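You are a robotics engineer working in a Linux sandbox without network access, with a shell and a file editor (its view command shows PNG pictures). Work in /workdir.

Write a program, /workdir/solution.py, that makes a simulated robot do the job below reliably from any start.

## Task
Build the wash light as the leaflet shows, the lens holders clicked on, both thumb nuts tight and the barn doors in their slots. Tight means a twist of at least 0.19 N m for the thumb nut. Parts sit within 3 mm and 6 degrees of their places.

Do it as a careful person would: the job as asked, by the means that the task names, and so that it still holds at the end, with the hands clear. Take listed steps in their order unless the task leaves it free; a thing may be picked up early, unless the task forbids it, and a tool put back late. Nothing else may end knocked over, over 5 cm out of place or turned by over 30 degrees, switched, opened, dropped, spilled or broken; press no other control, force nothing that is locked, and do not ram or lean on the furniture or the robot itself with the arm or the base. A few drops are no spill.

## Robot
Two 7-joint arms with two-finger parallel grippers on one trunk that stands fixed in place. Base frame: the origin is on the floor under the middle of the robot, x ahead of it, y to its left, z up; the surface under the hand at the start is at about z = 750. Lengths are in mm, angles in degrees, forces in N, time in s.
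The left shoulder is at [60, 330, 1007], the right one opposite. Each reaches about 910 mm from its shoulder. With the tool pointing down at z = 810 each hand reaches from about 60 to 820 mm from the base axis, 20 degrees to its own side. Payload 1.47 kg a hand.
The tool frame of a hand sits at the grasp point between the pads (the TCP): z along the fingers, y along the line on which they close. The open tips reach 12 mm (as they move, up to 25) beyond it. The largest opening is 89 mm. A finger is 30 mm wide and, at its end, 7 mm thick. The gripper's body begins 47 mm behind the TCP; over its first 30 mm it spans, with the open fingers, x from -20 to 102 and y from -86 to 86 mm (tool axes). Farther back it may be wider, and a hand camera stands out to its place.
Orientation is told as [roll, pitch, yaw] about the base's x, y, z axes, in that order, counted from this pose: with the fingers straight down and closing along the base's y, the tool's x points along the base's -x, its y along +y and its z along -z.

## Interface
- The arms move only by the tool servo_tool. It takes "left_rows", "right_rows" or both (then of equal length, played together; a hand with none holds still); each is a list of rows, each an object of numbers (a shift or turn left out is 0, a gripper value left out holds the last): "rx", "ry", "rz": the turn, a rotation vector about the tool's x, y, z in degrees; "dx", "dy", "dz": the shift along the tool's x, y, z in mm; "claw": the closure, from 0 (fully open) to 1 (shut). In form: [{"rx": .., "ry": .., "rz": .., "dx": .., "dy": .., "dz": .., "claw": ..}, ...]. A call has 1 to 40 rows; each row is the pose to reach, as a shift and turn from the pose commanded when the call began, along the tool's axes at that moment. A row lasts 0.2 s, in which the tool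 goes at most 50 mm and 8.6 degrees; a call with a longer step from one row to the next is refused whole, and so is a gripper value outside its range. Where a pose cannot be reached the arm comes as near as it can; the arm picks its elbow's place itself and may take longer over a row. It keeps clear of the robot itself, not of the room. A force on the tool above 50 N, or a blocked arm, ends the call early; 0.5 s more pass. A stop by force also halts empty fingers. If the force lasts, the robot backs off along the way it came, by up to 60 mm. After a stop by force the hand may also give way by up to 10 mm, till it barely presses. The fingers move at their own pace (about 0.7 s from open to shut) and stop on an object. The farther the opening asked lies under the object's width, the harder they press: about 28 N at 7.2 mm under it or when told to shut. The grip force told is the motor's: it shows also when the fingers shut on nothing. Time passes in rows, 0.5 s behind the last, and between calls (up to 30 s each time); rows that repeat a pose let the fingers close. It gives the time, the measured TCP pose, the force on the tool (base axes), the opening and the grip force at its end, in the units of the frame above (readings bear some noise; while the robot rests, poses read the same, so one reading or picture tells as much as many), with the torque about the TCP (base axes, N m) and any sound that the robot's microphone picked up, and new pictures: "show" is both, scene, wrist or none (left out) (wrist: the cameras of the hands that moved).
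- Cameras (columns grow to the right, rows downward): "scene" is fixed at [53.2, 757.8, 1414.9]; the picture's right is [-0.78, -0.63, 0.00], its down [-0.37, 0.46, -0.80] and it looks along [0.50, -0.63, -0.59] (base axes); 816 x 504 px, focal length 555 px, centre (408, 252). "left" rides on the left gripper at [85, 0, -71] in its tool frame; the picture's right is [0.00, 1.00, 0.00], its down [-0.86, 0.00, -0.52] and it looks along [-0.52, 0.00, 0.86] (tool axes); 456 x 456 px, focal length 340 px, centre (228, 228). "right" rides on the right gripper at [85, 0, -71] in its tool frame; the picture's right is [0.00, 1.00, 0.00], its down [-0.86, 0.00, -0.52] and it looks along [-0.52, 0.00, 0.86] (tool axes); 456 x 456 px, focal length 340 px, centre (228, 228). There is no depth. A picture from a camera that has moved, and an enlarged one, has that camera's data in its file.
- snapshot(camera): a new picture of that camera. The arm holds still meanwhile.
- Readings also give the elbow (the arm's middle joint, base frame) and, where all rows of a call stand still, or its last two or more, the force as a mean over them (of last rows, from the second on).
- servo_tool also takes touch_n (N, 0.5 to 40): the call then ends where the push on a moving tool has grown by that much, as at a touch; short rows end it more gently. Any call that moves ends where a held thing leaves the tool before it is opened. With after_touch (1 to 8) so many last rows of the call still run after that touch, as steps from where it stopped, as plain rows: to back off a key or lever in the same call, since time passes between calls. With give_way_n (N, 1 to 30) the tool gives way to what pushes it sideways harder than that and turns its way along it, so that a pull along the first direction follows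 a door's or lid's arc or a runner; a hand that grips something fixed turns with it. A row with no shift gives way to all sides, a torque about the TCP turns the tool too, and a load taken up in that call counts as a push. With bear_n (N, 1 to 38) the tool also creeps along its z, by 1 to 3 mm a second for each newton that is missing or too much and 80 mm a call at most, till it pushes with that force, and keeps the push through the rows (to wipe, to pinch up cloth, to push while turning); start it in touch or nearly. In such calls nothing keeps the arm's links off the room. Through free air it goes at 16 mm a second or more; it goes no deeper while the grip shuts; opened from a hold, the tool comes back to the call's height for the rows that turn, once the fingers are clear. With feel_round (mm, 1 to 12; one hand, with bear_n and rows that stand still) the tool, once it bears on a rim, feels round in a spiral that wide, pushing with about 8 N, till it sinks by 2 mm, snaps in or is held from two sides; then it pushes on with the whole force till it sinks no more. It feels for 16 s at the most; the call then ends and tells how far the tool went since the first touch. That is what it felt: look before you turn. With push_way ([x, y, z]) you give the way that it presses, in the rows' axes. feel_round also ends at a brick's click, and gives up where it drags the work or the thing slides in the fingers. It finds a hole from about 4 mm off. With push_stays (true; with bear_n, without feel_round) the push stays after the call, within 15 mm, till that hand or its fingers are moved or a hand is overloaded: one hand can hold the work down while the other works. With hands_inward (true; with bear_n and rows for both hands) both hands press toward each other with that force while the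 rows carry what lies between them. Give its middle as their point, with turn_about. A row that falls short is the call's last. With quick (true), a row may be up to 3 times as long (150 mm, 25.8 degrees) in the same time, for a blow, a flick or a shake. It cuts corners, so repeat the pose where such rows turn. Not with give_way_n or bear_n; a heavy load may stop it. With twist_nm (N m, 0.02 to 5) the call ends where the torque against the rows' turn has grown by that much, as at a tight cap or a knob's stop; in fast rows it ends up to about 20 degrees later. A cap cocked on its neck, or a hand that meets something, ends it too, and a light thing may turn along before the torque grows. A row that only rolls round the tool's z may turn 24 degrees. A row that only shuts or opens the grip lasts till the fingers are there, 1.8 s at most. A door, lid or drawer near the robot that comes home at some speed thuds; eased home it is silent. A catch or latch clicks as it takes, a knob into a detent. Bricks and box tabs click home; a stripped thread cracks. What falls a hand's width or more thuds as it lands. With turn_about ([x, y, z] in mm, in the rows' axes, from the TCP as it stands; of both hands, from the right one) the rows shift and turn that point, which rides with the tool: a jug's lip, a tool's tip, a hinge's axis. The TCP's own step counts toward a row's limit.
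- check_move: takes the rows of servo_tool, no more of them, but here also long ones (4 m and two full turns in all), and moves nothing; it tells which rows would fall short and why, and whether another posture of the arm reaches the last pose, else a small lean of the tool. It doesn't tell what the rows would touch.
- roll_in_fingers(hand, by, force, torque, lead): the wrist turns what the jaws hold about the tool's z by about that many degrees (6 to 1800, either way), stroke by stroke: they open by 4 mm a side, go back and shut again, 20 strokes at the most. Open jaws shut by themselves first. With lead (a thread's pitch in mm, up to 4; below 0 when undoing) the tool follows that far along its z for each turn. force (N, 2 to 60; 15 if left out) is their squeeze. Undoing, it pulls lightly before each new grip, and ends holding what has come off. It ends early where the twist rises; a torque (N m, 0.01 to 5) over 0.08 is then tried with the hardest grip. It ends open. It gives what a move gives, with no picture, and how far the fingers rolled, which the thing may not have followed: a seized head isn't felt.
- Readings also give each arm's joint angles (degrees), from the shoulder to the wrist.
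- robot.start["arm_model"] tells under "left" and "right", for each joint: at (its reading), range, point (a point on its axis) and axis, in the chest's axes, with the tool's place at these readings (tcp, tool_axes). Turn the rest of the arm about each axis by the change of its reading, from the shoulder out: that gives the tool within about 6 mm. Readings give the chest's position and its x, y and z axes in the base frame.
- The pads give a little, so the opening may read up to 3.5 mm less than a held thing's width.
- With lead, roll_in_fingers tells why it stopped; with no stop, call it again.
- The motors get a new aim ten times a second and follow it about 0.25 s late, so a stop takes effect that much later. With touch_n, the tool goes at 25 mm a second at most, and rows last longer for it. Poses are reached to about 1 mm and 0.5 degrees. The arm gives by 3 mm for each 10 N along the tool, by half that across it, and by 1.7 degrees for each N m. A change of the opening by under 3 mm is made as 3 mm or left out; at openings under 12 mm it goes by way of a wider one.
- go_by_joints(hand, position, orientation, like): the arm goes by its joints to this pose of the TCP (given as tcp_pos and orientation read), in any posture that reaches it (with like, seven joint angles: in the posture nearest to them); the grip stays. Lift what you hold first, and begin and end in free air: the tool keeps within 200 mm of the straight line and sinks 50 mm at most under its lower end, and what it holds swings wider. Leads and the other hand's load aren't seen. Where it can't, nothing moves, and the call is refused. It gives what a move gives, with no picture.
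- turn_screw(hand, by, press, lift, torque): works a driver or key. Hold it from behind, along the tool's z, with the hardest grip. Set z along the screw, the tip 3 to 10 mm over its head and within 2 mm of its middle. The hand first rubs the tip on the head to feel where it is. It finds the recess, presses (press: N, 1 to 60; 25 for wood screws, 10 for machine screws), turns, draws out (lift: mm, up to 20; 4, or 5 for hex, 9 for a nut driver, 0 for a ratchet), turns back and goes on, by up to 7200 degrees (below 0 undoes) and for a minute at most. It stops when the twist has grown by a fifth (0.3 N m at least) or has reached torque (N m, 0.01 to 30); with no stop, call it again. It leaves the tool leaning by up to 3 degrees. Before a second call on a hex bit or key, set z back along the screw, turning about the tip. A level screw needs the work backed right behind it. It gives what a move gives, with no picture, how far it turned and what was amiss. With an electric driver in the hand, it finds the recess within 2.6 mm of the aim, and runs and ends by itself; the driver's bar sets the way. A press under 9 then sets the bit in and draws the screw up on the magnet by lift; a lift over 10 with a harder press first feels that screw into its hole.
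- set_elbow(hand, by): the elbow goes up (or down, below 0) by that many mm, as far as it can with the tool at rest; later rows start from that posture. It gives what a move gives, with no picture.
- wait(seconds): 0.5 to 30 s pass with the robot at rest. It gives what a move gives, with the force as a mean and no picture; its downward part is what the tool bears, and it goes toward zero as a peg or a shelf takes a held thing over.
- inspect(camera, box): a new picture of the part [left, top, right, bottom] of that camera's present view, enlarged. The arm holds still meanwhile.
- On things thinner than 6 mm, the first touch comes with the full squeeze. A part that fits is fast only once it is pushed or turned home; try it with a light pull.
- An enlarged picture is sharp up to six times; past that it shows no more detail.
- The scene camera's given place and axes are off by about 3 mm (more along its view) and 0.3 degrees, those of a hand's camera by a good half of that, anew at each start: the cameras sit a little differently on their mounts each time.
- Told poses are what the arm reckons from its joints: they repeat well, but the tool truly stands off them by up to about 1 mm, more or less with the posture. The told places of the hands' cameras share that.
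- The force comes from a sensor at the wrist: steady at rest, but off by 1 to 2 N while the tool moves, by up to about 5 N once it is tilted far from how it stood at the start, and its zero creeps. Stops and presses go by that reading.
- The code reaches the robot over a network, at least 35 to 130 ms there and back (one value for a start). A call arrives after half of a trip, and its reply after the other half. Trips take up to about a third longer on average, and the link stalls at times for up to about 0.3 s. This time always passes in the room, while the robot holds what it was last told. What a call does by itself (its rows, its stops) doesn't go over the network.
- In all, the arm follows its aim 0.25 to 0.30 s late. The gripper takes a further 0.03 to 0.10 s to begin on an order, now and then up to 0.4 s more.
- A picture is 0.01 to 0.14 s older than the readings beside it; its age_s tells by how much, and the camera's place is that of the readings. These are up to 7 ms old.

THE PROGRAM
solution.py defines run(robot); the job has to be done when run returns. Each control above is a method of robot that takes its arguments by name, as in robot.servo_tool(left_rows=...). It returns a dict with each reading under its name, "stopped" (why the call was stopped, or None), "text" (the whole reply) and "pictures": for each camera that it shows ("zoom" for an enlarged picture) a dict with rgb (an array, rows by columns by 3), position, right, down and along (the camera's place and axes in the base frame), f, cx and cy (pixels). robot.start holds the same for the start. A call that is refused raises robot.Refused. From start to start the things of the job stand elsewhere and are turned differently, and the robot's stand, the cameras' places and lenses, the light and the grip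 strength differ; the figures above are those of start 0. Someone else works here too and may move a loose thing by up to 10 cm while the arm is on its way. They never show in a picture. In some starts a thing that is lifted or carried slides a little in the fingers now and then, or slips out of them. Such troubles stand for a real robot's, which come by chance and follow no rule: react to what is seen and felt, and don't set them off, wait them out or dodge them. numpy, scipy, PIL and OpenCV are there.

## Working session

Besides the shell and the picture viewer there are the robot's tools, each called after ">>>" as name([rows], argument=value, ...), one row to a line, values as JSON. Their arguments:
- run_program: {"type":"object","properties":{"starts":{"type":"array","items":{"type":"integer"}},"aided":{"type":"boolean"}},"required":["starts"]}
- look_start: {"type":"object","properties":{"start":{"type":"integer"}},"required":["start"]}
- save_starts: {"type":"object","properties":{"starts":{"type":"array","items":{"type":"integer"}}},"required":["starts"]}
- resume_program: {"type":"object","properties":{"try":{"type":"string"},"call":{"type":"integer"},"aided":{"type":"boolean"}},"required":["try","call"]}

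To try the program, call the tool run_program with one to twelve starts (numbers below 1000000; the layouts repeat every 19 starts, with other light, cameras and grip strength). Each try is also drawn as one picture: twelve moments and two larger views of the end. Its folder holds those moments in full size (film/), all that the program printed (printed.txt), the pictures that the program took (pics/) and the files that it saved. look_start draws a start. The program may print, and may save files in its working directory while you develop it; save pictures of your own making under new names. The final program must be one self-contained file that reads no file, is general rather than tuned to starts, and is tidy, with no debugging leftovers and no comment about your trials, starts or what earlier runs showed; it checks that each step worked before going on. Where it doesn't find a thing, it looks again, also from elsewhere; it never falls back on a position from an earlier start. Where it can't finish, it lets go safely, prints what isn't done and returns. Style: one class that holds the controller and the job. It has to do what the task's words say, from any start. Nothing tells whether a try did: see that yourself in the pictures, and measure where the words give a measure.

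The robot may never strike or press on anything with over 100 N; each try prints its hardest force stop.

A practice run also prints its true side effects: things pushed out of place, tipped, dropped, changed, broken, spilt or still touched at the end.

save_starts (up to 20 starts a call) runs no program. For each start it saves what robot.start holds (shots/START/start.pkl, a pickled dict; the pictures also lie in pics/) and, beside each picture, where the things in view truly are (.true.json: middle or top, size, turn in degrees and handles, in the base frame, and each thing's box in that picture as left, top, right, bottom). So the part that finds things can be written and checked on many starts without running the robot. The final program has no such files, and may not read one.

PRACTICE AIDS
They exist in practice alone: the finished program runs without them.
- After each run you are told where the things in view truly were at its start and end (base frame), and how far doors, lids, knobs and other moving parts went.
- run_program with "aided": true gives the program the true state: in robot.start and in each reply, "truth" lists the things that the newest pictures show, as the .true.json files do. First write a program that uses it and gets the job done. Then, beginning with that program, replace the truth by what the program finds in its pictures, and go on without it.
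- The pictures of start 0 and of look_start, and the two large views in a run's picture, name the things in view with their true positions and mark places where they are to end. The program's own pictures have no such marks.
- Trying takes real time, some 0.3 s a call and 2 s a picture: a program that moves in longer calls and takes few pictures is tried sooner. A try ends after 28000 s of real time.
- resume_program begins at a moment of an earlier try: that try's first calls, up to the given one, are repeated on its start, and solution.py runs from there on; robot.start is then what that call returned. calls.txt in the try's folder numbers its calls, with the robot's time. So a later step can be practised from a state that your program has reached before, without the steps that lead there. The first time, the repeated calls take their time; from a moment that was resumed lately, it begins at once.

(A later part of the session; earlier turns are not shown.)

```bash
cd /workdir && ls && wc -l src/*.py && cat src/a_head.py src/a_poses.py src/b0.py
```

```text
build.py
dev0.py
dev1.py
dev2.py
dev_tail.py
e1.py
e2.py
e3.py
e3a.py
e3b.py
geo1.py
geo2.py
geo3.py
geo4.py
geo5.py
geo6.py
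lg.py
mont.py
montage.py
off.py
pics
runs
shots
solution.py
src
src_v016
start0
t1.py
t10.py
t11.py
t12.py
t13.py
t14.py
t15.py
t16.py
t2.py
t3.py
t4.py
t5.py
t6.py
t7.py
t8.py
t9.py
vt.py
   19 src/a_head.py
   56 src/a_poses.py
  128 src/b0.py
  183 src/c_vision.py
   97 src/d_find.py
  195 src/e_hand.py
  153 src/e_locate.py
  457 src/f_robot.py
  458 src/g_job.py
 1746 total
"""Build the wash light: lens holders, lenses, spacers, cover, thumb nuts, barn doors.

Every part is found in the hand cameras' pictures and measured by fitting the outline of a
small model to the edges in them. A part in the fingers and the place it goes to are measured
in the same picture, and the last millimetres are made by touch.

Lengths are mm, angles degrees, poses 4 x 4 matrices in the base frame. A part's own frame
has its origin under the middle of its foot.
"""
import collections
import contextlib
import itertools
from types import SimpleNamespace

import cv2
import numpy as np
from scipy import ndimage
from scipy.spatial.transform import Rotation


# ---------------------------------------------------------------- poses and pictures

def pose(xyz=(0, 0, 0), yaw=0.0, pitch=0.0, roll=0.0):
    frame = np.eye(4)
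    frame[:3, :3] = Rotation.from_euler("xyz", [roll, pitch, yaw], degrees=True).as_matrix()
    frame[:3, 3] = xyz
    return frame


def inverse(frame):
    return np.linalg.inv(frame)


def apply(frame, points):
    return np.asarray(points, float) @ frame[:3, :3].T + frame[:3, 3]


def shifted(frame, xyz):
    return pose(xyz) @ frame


def heading(frame):
    """The turn of a frame about the vertical, taken from its y axis."""
    return np.degrees(np.arctan2(-frame[0, 1], frame[1, 1]))


def slant(frame):
    return np.degrees(np.arccos(np.clip(frame[2, 2], -1, 1)))


def wrap(angle, period=360.0):
    return (angle + period / 2) % period - period / 2


def apart(a, b):
    """Level distance between two points."""
    return float(np.hypot(a[0] - b[0], a[1] - b[1]))


def camera_of(picture):
    camera = np.eye(4)
    camera[:3] = np.stack([picture[key] for key in ("right", "down", "along", "position")], 1)
    return camera


def project(view, points):
    """Pixel (column, row) and depth of points of the base frame."""
    local = apply(inverse(view.camera), points)
    depth = np.maximum(local[..., 2], 1e-3)
    return local[..., :2] / depth[..., None] * view.f + view.centre, depth


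def sample(image, pixels, blend=cv2.INTER_LINEAR):
    grid = np.clip(pixels - 0.5, -9999, 9999).astype(np.float32)
    return cv2.remap(image, grid[..., 0], grid[..., 1], blend, borderMode=cv2.BORDER_CONSTANT)


# ---------------------------------------------------------------- models of the parts

def piece(form, a, b, low, high, at, bevel, tone, flare=0.0):
    """One solid of a model. Its tone is 1 if it is lighter than what lies behind it, -1 if
    darker, 0 if either, and None if its outline is of no use for measuring."""
    return SimpleNamespace(form=form, a=a, b=b, low=low, high=high, x=at[0], y=at[1],
                           bevel=bevel, tone=tone, flare=flare)


def disc(radius, low, high, at=(0, 0), bevel=0.0, tone=0):
    return piece("disc", radius, radius, low, high, at, bevel, tone)


def hole(radius, low, high, at=(0, 0), bevel=0.0, tone=0):
    return piece("hole", radius, radius, low, high, at, bevel, tone)


def block(half_x, half_y, low, high, at=(0, 0), bevel=0.0, tone=0, flare=0.0):
    """A box; its half length grows by flare from its foot to its top."""
    return piece("block", half_x, half_y, low, high, at, bevel, tone, flare)


def raised(model, frame):
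    """A model shifted to a frame's origin."""
    x, y, z = frame[:3, 3]
    return [piece(p.form, p.a, p.b, p.low + z, p.high + z, (p.x + x, p.y + y), p.bevel, p.tone) for p in model]


def ring(radius, count=12, at=(0, 0)):
    angle = np.arange(count) * 2 * np.pi / count
    return radius * np.c_[np.cos(angle), np.sin(angle)] + at


def grid(*axes):
    return np.array(list(itertools.product(*axes)), float)


def border(half_x, half_y):
    return np.vstack([grid((-half_x, half_x), np.linspace(-0.8, 0.8, 4) * half_y),
                      grid(np.linspace(-0.8, 0.8, 5) * half_x, (-half_y, half_y))])


def door(name, half_foot, half_top):
    model = [block(half_foot, 1, 17.5, 71.6, tone=-1, flare=half_top - half_foot),
             block(half_foot, 2.5, 13.3, 18.5, bevel=1, tone=-1), block(20, 2, 0, 15, tone=-1)]
    return SimpleNamespace(name=name, colour="black", length=half_top, model=model,
                           solid=[block(max(half_foot, half_top), 3, 0, 72)],
                           width=2.0, tips=44.0, opening=17, foot=11.0, foot_width=40.0,
                           entry=11.0, entered=4.0, stop=0.0, turns=HALF_TURN, symmetry=HALF_TURN)


def is_door(kind):
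    return kind is SHORT_DOOR or kind is LONG_DOOR


LEDS = grid((-29, 29), (-29, 29))
STUDS = grid((-60, 60), (0,))
SOCKETS = [(0, -58, 0), (0, 58, 0), (-86, 0, 90), (86, 0, 90)]
BOARD, STUD_TOP, PLATE, SOCKET_TOP, RACK_FLOOR = 56.0, 101.0, 34.0, 45.0, 14.0
COVER_FOOT, THREAD = 55.0, 3.5
ANY_TURN, HALF_TURN = tuple(range(0, 360, 15)), (0, 180)

# A kind of thing has a model for measuring, a solid for keeping clear of it and a pattern for
# finding it: (colour, height, points in plan). A part also has the width and the height above
# its foot at which the fingertips take it, and the opening with which they come.
HOUSING = SimpleNamespace(
    name="housing",
    model=[block(80, 54, BOARD - 0.8, BOARD, tone=1)] + [disc(5.4, 60.7, 60.7, at) for at in LEDS]
    + [disc(3, BOARD, STUD_TOP, at, tone=None) for at in STUDS],
    solid=[block(87, 66, 0, BOARD), block(105, 18, 0, 48), block(94, 3, 0, 43, (0, 82))]
    + [block(3, 42, 0, 43, (x, 42)) for x in (-91, 91)] + [disc(4, 0, STUD_TOP, at) for at in STUDS],
    pattern=[("pale", BOARD, np.vstack([border(74, 49), grid((-8, 8), (-8, 8))])),
             ("dim", BOARD - 1, border(84, 58)), ("bare", 30, border(120, 104))])
COVER = SimpleNamespace(
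    name="cover", colour="any", width=20.0, tips=PLATE + 2.5, opening=40, entry=15.0, entered=3.0, stop=0.0,
    turns=ANY_TURN, symmetry=HALF_TURN,
    model=[block(93, 65, 0, PLATE, tone=None), block(93, 65, PLATE, PLATE), disc(10, PLATE, 48, bevel=0.8, tone=-1)]
    + [block(*((6, 24) if turn else (24, 6)), PLATE, SOCKET_TOP, (x, y), tone=-1) for x, y, turn in SOCKETS]
    + [hole(15.45, PLATE - 1.5, PLATE, at) for at in LEDS] + [hole(3.4, PLATE - 1.5, PLATE, at) for at in STUDS],
    solid=[block(93, 65, 0, PLATE), disc(10, 0, 48)]
    + [block(*((6, 24) if turn else (24, 6)), 0, SOCKET_TOP, (x, y)) for x, y, turn in SOCKETS],
    pattern=[("grey", PLATE, np.vstack([grid((-80, -55, 55, 80), (-55, -38, 38, 55)), grid((0,), (-30, 30))])),
             ("dark", SOCKET_TOP - 3, np.vstack([grid((-86, 86), (-15, 0, 15)), grid((-15, 0, 15), (-58, 58))])),
             ("bare", PLATE / 2, border(110, 82))])
RACK = SimpleNamespace(
    name="door rack",
    model=[block(44.8, 77.5, 0, RACK_FLOOR, bevel=0.8), block(44.5, 77.4, RACK_FLOOR - 0.3, RACK_FLOOR - 0.3)]
    + [block(20.7, 2.7, 25, 25, (0, y), tone=-1) for y in (-60, -20, 20, 60)],
    solid=[block(45, 78, 0, 25)],
    pattern=[("brown", RACK_FLOOR, grid((-38, -15, 15, 38), (-72, -42, 0))),
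             ("bare", 10, np.vstack([grid((-35, 0, 35), (-92,)), grid((-60, 60), (-75, -50))]))])
HOLDER = SimpleNamespace(
    name="lens holder", colour="black", width=35.5, tips=6.5, opening=54, foot=8.5, foot_width=35.5,
    entry=5.0, entered=2.5, stop=0.0, turns=ANY_TURN, symmetry=ANY_TURN,
    model=[disc(18, 0, 20, bevel=0.5, tone=-1)], solid=[disc(18, 0, 20)],
    pattern=[("dark", 18, np.vstack([ring(15), ring(11, 6)])), ("bare", 12, ring(27, 16))])
LENS = SimpleNamespace(
    name="lens", colour="grey", width=36.0, tips=8.8, opening=54, foot=5.5, foot_width=27.6,
    entry=7.5, entered=2.2, stop=0.0, turns=ANY_TURN, symmetry=ANY_TURN,
    model=[disc(13.8, 0, 8, bevel=0.8), disc(18, 7, 16, bevel=0.4)], solid=[disc(18, 0, 16)],
    pattern=[("pale", 14, np.vstack([ring(14), ring(6, 4)])), ("bare", 11, ring(25, 16))])
SPACER = SimpleNamespace(
    name="spacer", colour="grey", width=16.0, tips=10.0, opening=36, foot=13.0, foot_width=16.0,
    entry=45.0, entered=33.0, stop=22.0, turns=ANY_TURN, symmetry=ANY_TURN,
    model=[disc(8, 0, 30, bevel=0.5), hole(3.4, 0, 30, bevel=1, tone=1)], solid=[disc(8, 0, 30)],
    pattern=[("grey", 27, ring(6, 8)), ("bare", 24, ring(15, 16))])
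NUT = SimpleNamespace(
    name="thumb nut", colour="brass", width=25.3, tips=8.0, opening=44, foot=6.5, foot_width=18.0,
    entry=12.0, entered=8.5, stop=THREAD, turns=ANY_TURN, symmetry=ANY_TURN,
    model=[disc(9, 0, 8), disc(12.2, 8, 20), hole(3.5, 0, 20, tone=1)], solid=[disc(13, 0, 20)],
    pattern=[("brass", 18, np.vstack([ring(9.5, 8), ring(6, 4)])), ("bare", 14, ring(19, 16))])
SHORT_DOOR, LONG_DOOR = door("short barn door", 45.6, 30), door("long barn door", 73.9, 79.3)
HOLDER_INSIDE = [hole(14.6, 3, 20, bevel=0.8), hole(9, 0, 2, tone=-1)]
SPACER_TOP = [disc(7.8, 30, 30), hole(3.6, 29, 30, bevel=0.5, tone=1)]
RACKED = [(SHORT_DOOR, -60), (SHORT_DOOR, -20), (LONG_DOOR, 20), (LONG_DOOR, 60)]


YOKE = np.c_[grid(range(-60, 61, 10), (83,)), [32.0] * 13]

# The leaflet's steps: which kind of part goes where in the housing's frame.
STEPS = [[(HOLDER, pose((*at, BOARD))) for at in LEDS],
         [(LENS, pose((*at, BOARD + 12.5))) for at in LEDS],
         [(SPACER, pose((*at, BOARD))) for at in STUDS],
         [(COVER, pose((0, 0, COVER_FOOT)))],
         [(NUT, pose((*at, COVER_FOOT + PLATE))) for at in STUDS],
         [(SHORT_DOOR if turn else LONG_DOOR, pose((x, y, COVER_FOOT + PLATE), turn)) for x, y, turn in SOCKETS]]
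```

```bash
cd /workdir && cat src/c_vision.py src/d_find.py
```

```text
# ---------------------------------------------------------------- fitting models to edges

def widening(piece, z):
    return 1 + piece.flare / piece.a * (z - piece.low) / max(piece.high - piece.low, 1)


def filled(model, points, margin=-0.3):
    """Which points (in the model's frame) lie in its material, grown by the margin."""
    inside = np.zeros(points.shape[:-1], bool)
    for piece in model:
        x, y, z = points[..., 0] - piece.x, points[..., 1] - piece.y, points[..., 2]
        if piece.form == "hole":
            inside &= ~((x * x + y * y < (piece.a - margin) ** 2) & (z > piece.low - 1) & (z < piece.high + 1))
            continue
        grow = margin - piece.bevel / 2
        level = (z > piece.low - grow) & (z < piece.high + grow)
        if piece.form == "disc":
            inside |= level & (x * x + y * y < (piece.a + grow) ** 2)
        else:
            inside |= level & (abs(x) < piece.a * widening(piece, z) + grow) & (abs(y) < piece.b + grow)
    return inside


def perimeter(piece, gap):
    """Points round a piece's plan, and the level normals that point out of the material."""
    if piece.form == "block":
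        points, normals = [], []
        for nx, ny in ((1, 0), (0, 1), (-1, 0), (0, -1)):
            out, along = (piece.a, piece.b) if nx else (piece.b, piece.a)
            count = max(2, int(2 * along / gap))
            run = (np.arange(count) + 0.5) / count * 2 * along - along
            points.append(np.c_[nx * out - ny * run, ny * out + nx * run])
            normals.append(np.tile([nx, ny], (count, 1)))
        return np.vstack(points) + [piece.x, piece.y], np.vstack(normals).astype(float)
    angle = np.linspace(0, 2 * np.pi, max(20, int(2 * np.pi * piece.a / gap)), endpoint=False)
    radial = np.c_[np.cos(angle), np.sin(angle)]
    return radial * piece.a + [piece.x, piece.y], -radial if piece.form == "hole" else radial


def upright_edges(piece, eye):
    """Where the walls of a piece turn away from the eye: (point, normal) in plan."""
    middle = np.array([piece.x, piece.y])
    to_eye = eye[:2] - middle
    if piece.form == "disc" and np.hypot(*to_eye) > piece.a + 3:
        base, spread = np.arctan2(to_eye[1], to_eye[0]), np.arccos(piece.a / np.hypot(*to_eye))
        normals = [np.array([np.cos(a), np.sin(a)]) for a in (base - spread, base + spread)]
        return [(middle + piece.a * n, n) for n in normals]
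    if piece.form == "block":
        corners = [np.array(s) * [piece.a, piece.b] for s in itertools.product((1, -1), repeat=2)]
        return [(middle + c, np.sign(c)) for c in corners if np.prod((to_eye - c) * np.sign(c)) < 0]
    return []


def outline(model, eye, gap):
    """Points on the model's silhouette: rows of place, tangent, outward normal and tone."""
    rows = [np.zeros((0, 10))]
    for piece in (p for p in model if p.tone is not None):
        plan, normal = perimeter(piece, gap)
        zero, bevel = np.zeros((len(plan), 1)), piece.bevel
        profile = [(bevel, piece.low, -90, -45), (0, piece.low + bevel, -45, 0),
                   (0, piece.high - bevel, 0, 45), (bevel, piece.high, 45, 90)]
        for inset, z, *slopes in profile[2:] if piece.form == "hole" and piece.low else profile:
            place = np.c_[(plan - inset * normal) * [widening(piece, z), 1], zero + z]
            faces = [np.c_[normal * np.cos(s), zero + np.sin(s)] for s in np.radians(slopes)]
            seen = [np.sum(face * (eye - place), 1) > 0 for face in faces]
            row = np.c_[place, -normal[:, 1], normal[:, 0], zero, faces[0] + faces[1], zero + piece.tone]
            rows.append(row[seen[0] != seen[1]])
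        for (x, y), out in upright_edges(piece, eye):
            for z in np.arange(piece.low + bevel + 1, piece.high - bevel - 0.9, gap):
                here, above = x * widening(piece, z), x * widening(piece, z + 1)
                rows.append([[here, y, z, above - here, 0, 1, *out, 0, piece.tone]])
    return np.vstack(rows)


def sight_lines(points, eye):
    """Points along the way from each of these points toward the eye."""
    way = (eye - points) / np.linalg.norm(eye - points, axis=1, keepdims=True)
    return points[:, None] + way[:, None] * np.arange(1, 120, 1.3)[:, None]


def edge_profiles(model, frame, view, blockers, reach, gap):
    """The visible outline points and, across each, how strong an edge the picture has."""
    eye = apply(inverse(frame), view.camera[:3, 3])
    rows = outline(model, eye, gap)
    pixels, depth = project(view, apply(frame, rows[:, :3]))
    keep = sample(view.open, pixels[None])[0] > 0.99 if len(rows) else np.zeros(0, bool)
    rows, pixels, depth = rows[keep], pixels[keep], depth[keep]
    sight = sight_lines(rows[:, :3], eye)
    hidden = filled(model, sight).any(1)
    for other, other_frame in blockers:
        hidden |= filled(other, apply(inverse(other_frame) @ frame, sight), 0.5).any(1)
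    tangent = project(view, apply(frame, rows[:, :3] + 0.1 * rows[:, 3:6]))[0] - pixels
    outward = project(view, apply(frame, rows[:, :3] + 0.1 * rows[:, 6:9]))[0] - pixels
    length = np.linalg.norm(tangent, axis=1)
    keep = ~hidden & (length * depth / view.f > 0.02)
    if keep.sum() < 3:
        return None
    rows, pixels, scale = rows[keep], pixels[keep], view.f / depth[keep]
    tangent = tangent[keep] / length[keep, None]
    normal = tangent[:, ::-1] * [1, -1]
    normal *= np.where(np.sum(normal * outward[keep], 1) < 0, -1, 1)[:, None]
    span = int(2 * min(reach * np.median(scale), 70)) + 8
    across = pixels[:, None] + normal[:, None] * (np.arange(-span, span + 1) / 2)[:, None]
    colour = sum(sample(view.smooth, across + side * tangent[:, None]) for side in (-1, 0, 1)) / 3
    slope = ndimage.gaussian_filter1d(colour, 1.3, axis=1, order=1) * 2
    strength = np.linalg.norm(slope, axis=2)
    strength[slope.sum(2) * rows[:, 9:] > 0] = 0
    strength[sample(view.open, across) < 0.5] = 0
    contrast = strength / (2.5 + 0.03 * np.linalg.norm(colour, axis=2))
    return SimpleNamespace(points=rows[:, :3], pixels=pixels, normal=normal, scale=scale,
                           strength=strength, contrast=contrast, span=span)


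def edge_peaks(found):
    """Offsets (pixels) of the edges across each outline point, and their weights."""
    before, here, after = found.strength[:, :-2], found.strength[:, 1:-1], found.strength[:, 2:]
    peak = (here > before) & (here >= after) & (found.contrast[:, 1:-1] > 1)
    fine = 0.5 * (before - after) / np.minimum(before - 2 * here + after, -1e-6)
    offset = (np.arange(1, 2 * found.span) - found.span + np.clip(fine, -0.5, 0.5)) / 2
    return offset, peak * np.minimum(found.contrast[:, 1:-1], 8)


def coarse_step(sets, spread):
    """The change of the parameters that lays the most outline points on edges."""
    rng = np.random.default_rng(0)
    best = np.zeros((1, len(spread)))
    for width, blur, count in ((1.0, 1.6, 2500), (0.3, 0.8, 1200), (0.1, 0.4, 600)):
        tries = best[rng.integers(len(best), size=count)] + rng.normal(size=(count, len(spread))) * spread * width
        tries = np.vstack([best, tries])
        score = np.zeros(len(tries))
        for found in sets:
            merit = np.clip(found.contrast - 0.6, 0, 2.5)
            size = max(1, int(2 * blur * np.median(found.scale)))
            merit = ndimage.uniform_filter1d(ndimage.maximum_filter1d(merit, size, axis=1), size + 1, axis=1)
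            some = np.arange(0, len(merit), 1 + len(merit) // 250)
            index = np.clip(np.rint(2 * tries @ found.slope[some].T).astype(int) + found.span, 0, 2 * found.span)
            score += merit[some, index].mean(1) * len(merit)
        score *= 1 - 0.01 * np.sum((tries / spread) ** 2, 1)
        best = tries[np.argsort(-score)[:12]]
    return best[0]


def fit(model, views, place, spread, blockers=(), reach=8.0, gap=1.5):
    """Fit the parameters x of place(x, view), a pose of the model, to the views.

    x is expected to be zero within spread. The result's support is the share of the visible
    outline that lies on an edge, and its error the uncertainty that is left of x.
    """
    spread = np.array(spread, float)
    x = np.zeros(len(spread))
    result = SimpleNamespace(x=x, frame=place(x, views[0]), support=0.0, count=0, error=spread)
    for coarse, width in ((True, reach), (False, 2.5), (False, 1.5)):
        sets = []
        for view in views:
            frame = place(x, view)
            found = edge_profiles(model, frame, view, blockers, width, gap)
            if found:
                moved = [project(view, apply(place(x + 0.01 * e, view), found.points))[0] for e in np.eye(len(x))]
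                found.slope = np.stack([np.sum((m - found.pixels) * found.normal, 1) * 100 for m in moved], 1)
                found.offset, found.weight = edge_peaks(found)
                sets.append(found)
        if not sets:
            return result
        step = coarse_step(sets, spread) if coarse else np.zeros(len(x))
        for tolerance in (0.8, 0.6, 0.45, 0.35, 0.3):
            matrix, vector = np.diag(spread ** -2.0), -(x + step) / spread ** 2
            hits = []
            for found in sets:
                miss = found.offset - (found.slope @ step)[:, None]
                allowed = np.maximum(tolerance * found.scale, 2.0 * tolerance)[:, None]
                weight = found.weight * np.exp(-0.5 * (miss / allowed) ** 2)
                chosen = np.arange(len(miss)), weight.argmax(1)
                hits.append((weight[chosen] > 0) & (abs(miss[chosen]) < 1.6 * allowed[:, 0]))
                trust = np.minimum(found.weight[chosen], 3) / 3 * np.exp(-0.5 * (miss[chosen] / allowed[:, 0]) ** 2)
                matrix = matrix + (found.slope.T * trust) @ found.slope
                vector = vector + (found.slope.T * trust) @ miss[chosen]
            step = step + np.linalg.solve(matrix, vector)
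        x = x + step
    hits = np.concatenate(hits)
    return SimpleNamespace(x=x, frame=place(x, views[0]), support=float(hits.mean()), count=int(hits.sum()),
                           error=np.sqrt(np.diag(np.linalg.inv(matrix))))


# ---------------------------------------------------------------- finding things by colour

def ramp(value, zero, one):
    return np.clip((value - zero) / (one - zero), 0, 1)


def bench_colour(smooth):
    """The colour of the green bench top in a picture, or None if it shows too little of it."""
    red, green, blue = smooth.reshape(-1, 3)[::7].T
    bench = (green > 1.2 * red) & (green > 0.9 * blue) & (blue > red) & (green > 40)
    return np.median(np.c_[red, green, blue][bench], 0) if bench.mean() > 0.04 else None


def colours(view):
    """How far each pixel is of each colour, judged against the bench top."""
    if view.colours is None:
        red, green, blue = np.moveaxis(view.smooth / view.bench * [0.69, 1.0, 0.87], 2, 0).astype(np.float32) + 0.02
        dark = ramp(np.maximum(red, green), 0.5, 0.33)
        bare = ramp(green / red, 1.17, 1.3) * ramp(blue / green, 1.25, 1.1) * ramp(green, 0.2, 0.35)
        brown = ramp(green / red, 0.8, 0.7)
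        grey = ramp(green / red, 1.27, 1.15) * ramp(blue / red, 0.7, 0.85) * ramp(red, 0.35, 0.55)
        pale = grey * ramp(red, 0.7, 1.0)
        view.colours = dict(dark=dark, bare=bare, brown=brown, grey=grey, pale=pale, dim=(1 - pale) * (1 - bare),
                            black=np.maximum(dark, grey * ramp(red, 1.2, 0.95)), any=1 - bare,
                            blue=ramp(blue / green, 1.3, 1.6),
                            brass=ramp(blue / green, 0.72, 0.58) * ramp(green / red, 0.58, 0.68))
    return view.colours


def plan_view(views, colour, z, corner, shape, cell):
    """A map (rows along x) of a colour on a level plane; steep views count most."""
    total, weights = np.zeros(shape, np.float32), np.full(shape, 1e-3, np.float32)
    xs, ys = corner[0] + cell * np.arange(shape[0])[:, None], corner[1] + cell * np.arange(shape[1])
    for view in views:
        lens = np.array([[view.f, 0, view.centre[0] - 0.5], [0, view.f, view.centre[1] - 0.5], [0, 0, 1]])
        plane = np.array([[0, cell, corner[0]], [cell, 0, corner[1]], [0, 0, z], [0, 0, 1]])
        warp = lens @ inverse(view.camera)[:3] @ plane
        seen = cv2.warpPerspective(np.dstack([colours(view)[colour], view.open]), warp, shape[::-1],
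                                   flags=cv2.INTER_LINEAR | cv2.WARP_INVERSE_MAP)
        eye, along = view.camera[:3, 3], view.camera[:3, 2]
        ahead = (xs - eye[0]) * along[0] + (ys - eye[1]) * along[1] + (z - eye[2]) * along[2] > 0
        weight = seen[..., 1] * ahead / (1 + ((xs - eye[0]) ** 2 + (ys - eye[1]) ** 2) / (eye[2] - z) ** 2) ** 3
        total += weight * seen[..., 0]
        weights += weight
    return total / weights


def matches(pattern, views, floor, middle, half, count):
    """Where in a region of a level floor a pattern shows best: (score, frame), best first."""
    size = max(abs(points).max() for _, _, points in pattern)
    cell = 2.0 if size < 40 else 3.0
    rim = int(1.5 * size / cell) + 2
    rows, columns = (int(2 * h / cell) for h in half)
    corner = np.subtract(middle[:2], half)
    maps = [plan_view(views, colour, floor + z, corner - rim * cell, (rows + 2 * rim, columns + 2 * rim), cell)
            for colour, z, _ in pattern]
    best, turns = np.zeros((rows, columns), np.float32), np.zeros((rows, columns))
    for turn in range(0, 360, 5) if size >= 40 else (0,):
        score = 1.0
        for chart, (_, _, points) in zip(maps, pattern):
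            cells = np.rint(points @ pose(yaw=turn)[:2, :2].T / cell).astype(int) + rim
            score = score * sum(chart[i:i + rows, j:j + columns] for i, j in cells) / len(cells)
        turns[score > best] = turn
        best = np.maximum(best, score)
    best **= 2 / len(maps)
    peaks = np.argwhere((best == ndimage.maximum_filter(best, int(size / cell) * 2 + 1)) & (best > 0.15))
    found = [(float(best[i, j]), pose([*(corner + cell * np.array([i, j])), floor], turns[i, j])) for i, j in peaks]
    return sorted(found, key=lambda match: -match[0])[:count]


def nudged(frame, x):
    """A frame shifted by two or three numbers and, with a fourth, turned about its own upright."""
    x = np.r_[x, 0, 0]
    return shifted(frame, x[:3]) @ pose(yaw=x[3])


def measure(kind, frame, views, spread=4.0, blockers=()):
    """Fit a thing that stands near this frame: the best fit of the views that see it most steeply."""
    top = apply(frame, (0, 0, kind.model[0].high))
    views = [view for view in views if sample(view.open, project(view, top[None, None])[0])[0, 0] > 0.5] or views
    views = sorted(views, key=lambda view: apart(view.camera[:3, 3], top))[:3]
    square = kind.model[0].form == "block" and slant(frame) < 5
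    spreads = (spread, spread, 0.4, spread * 0.6) if square else (spread, spread)
    fits = [fit(kind.model, [view], lambda x, _: nudged(frame, x), spreads, blockers, reach=2.5 * spread + 2)
            for view in views]
    return max(fits, key=lambda found: found.support * min(found.count, 40))


def with_yoke(frame, views):
    """The housing's frame, turned so that its y axis points to the yoke."""
    def seen_through(side):
        pixels = [(view, project(view, apply(side, YOKE)[None])[0]) for view in views]
        return max(np.mean(sample(colours(view)["bare"] * view.open, at)) for view, at in pixels)

    return min((frame, frame @ pose(yaw=180)), key=seen_through)
```

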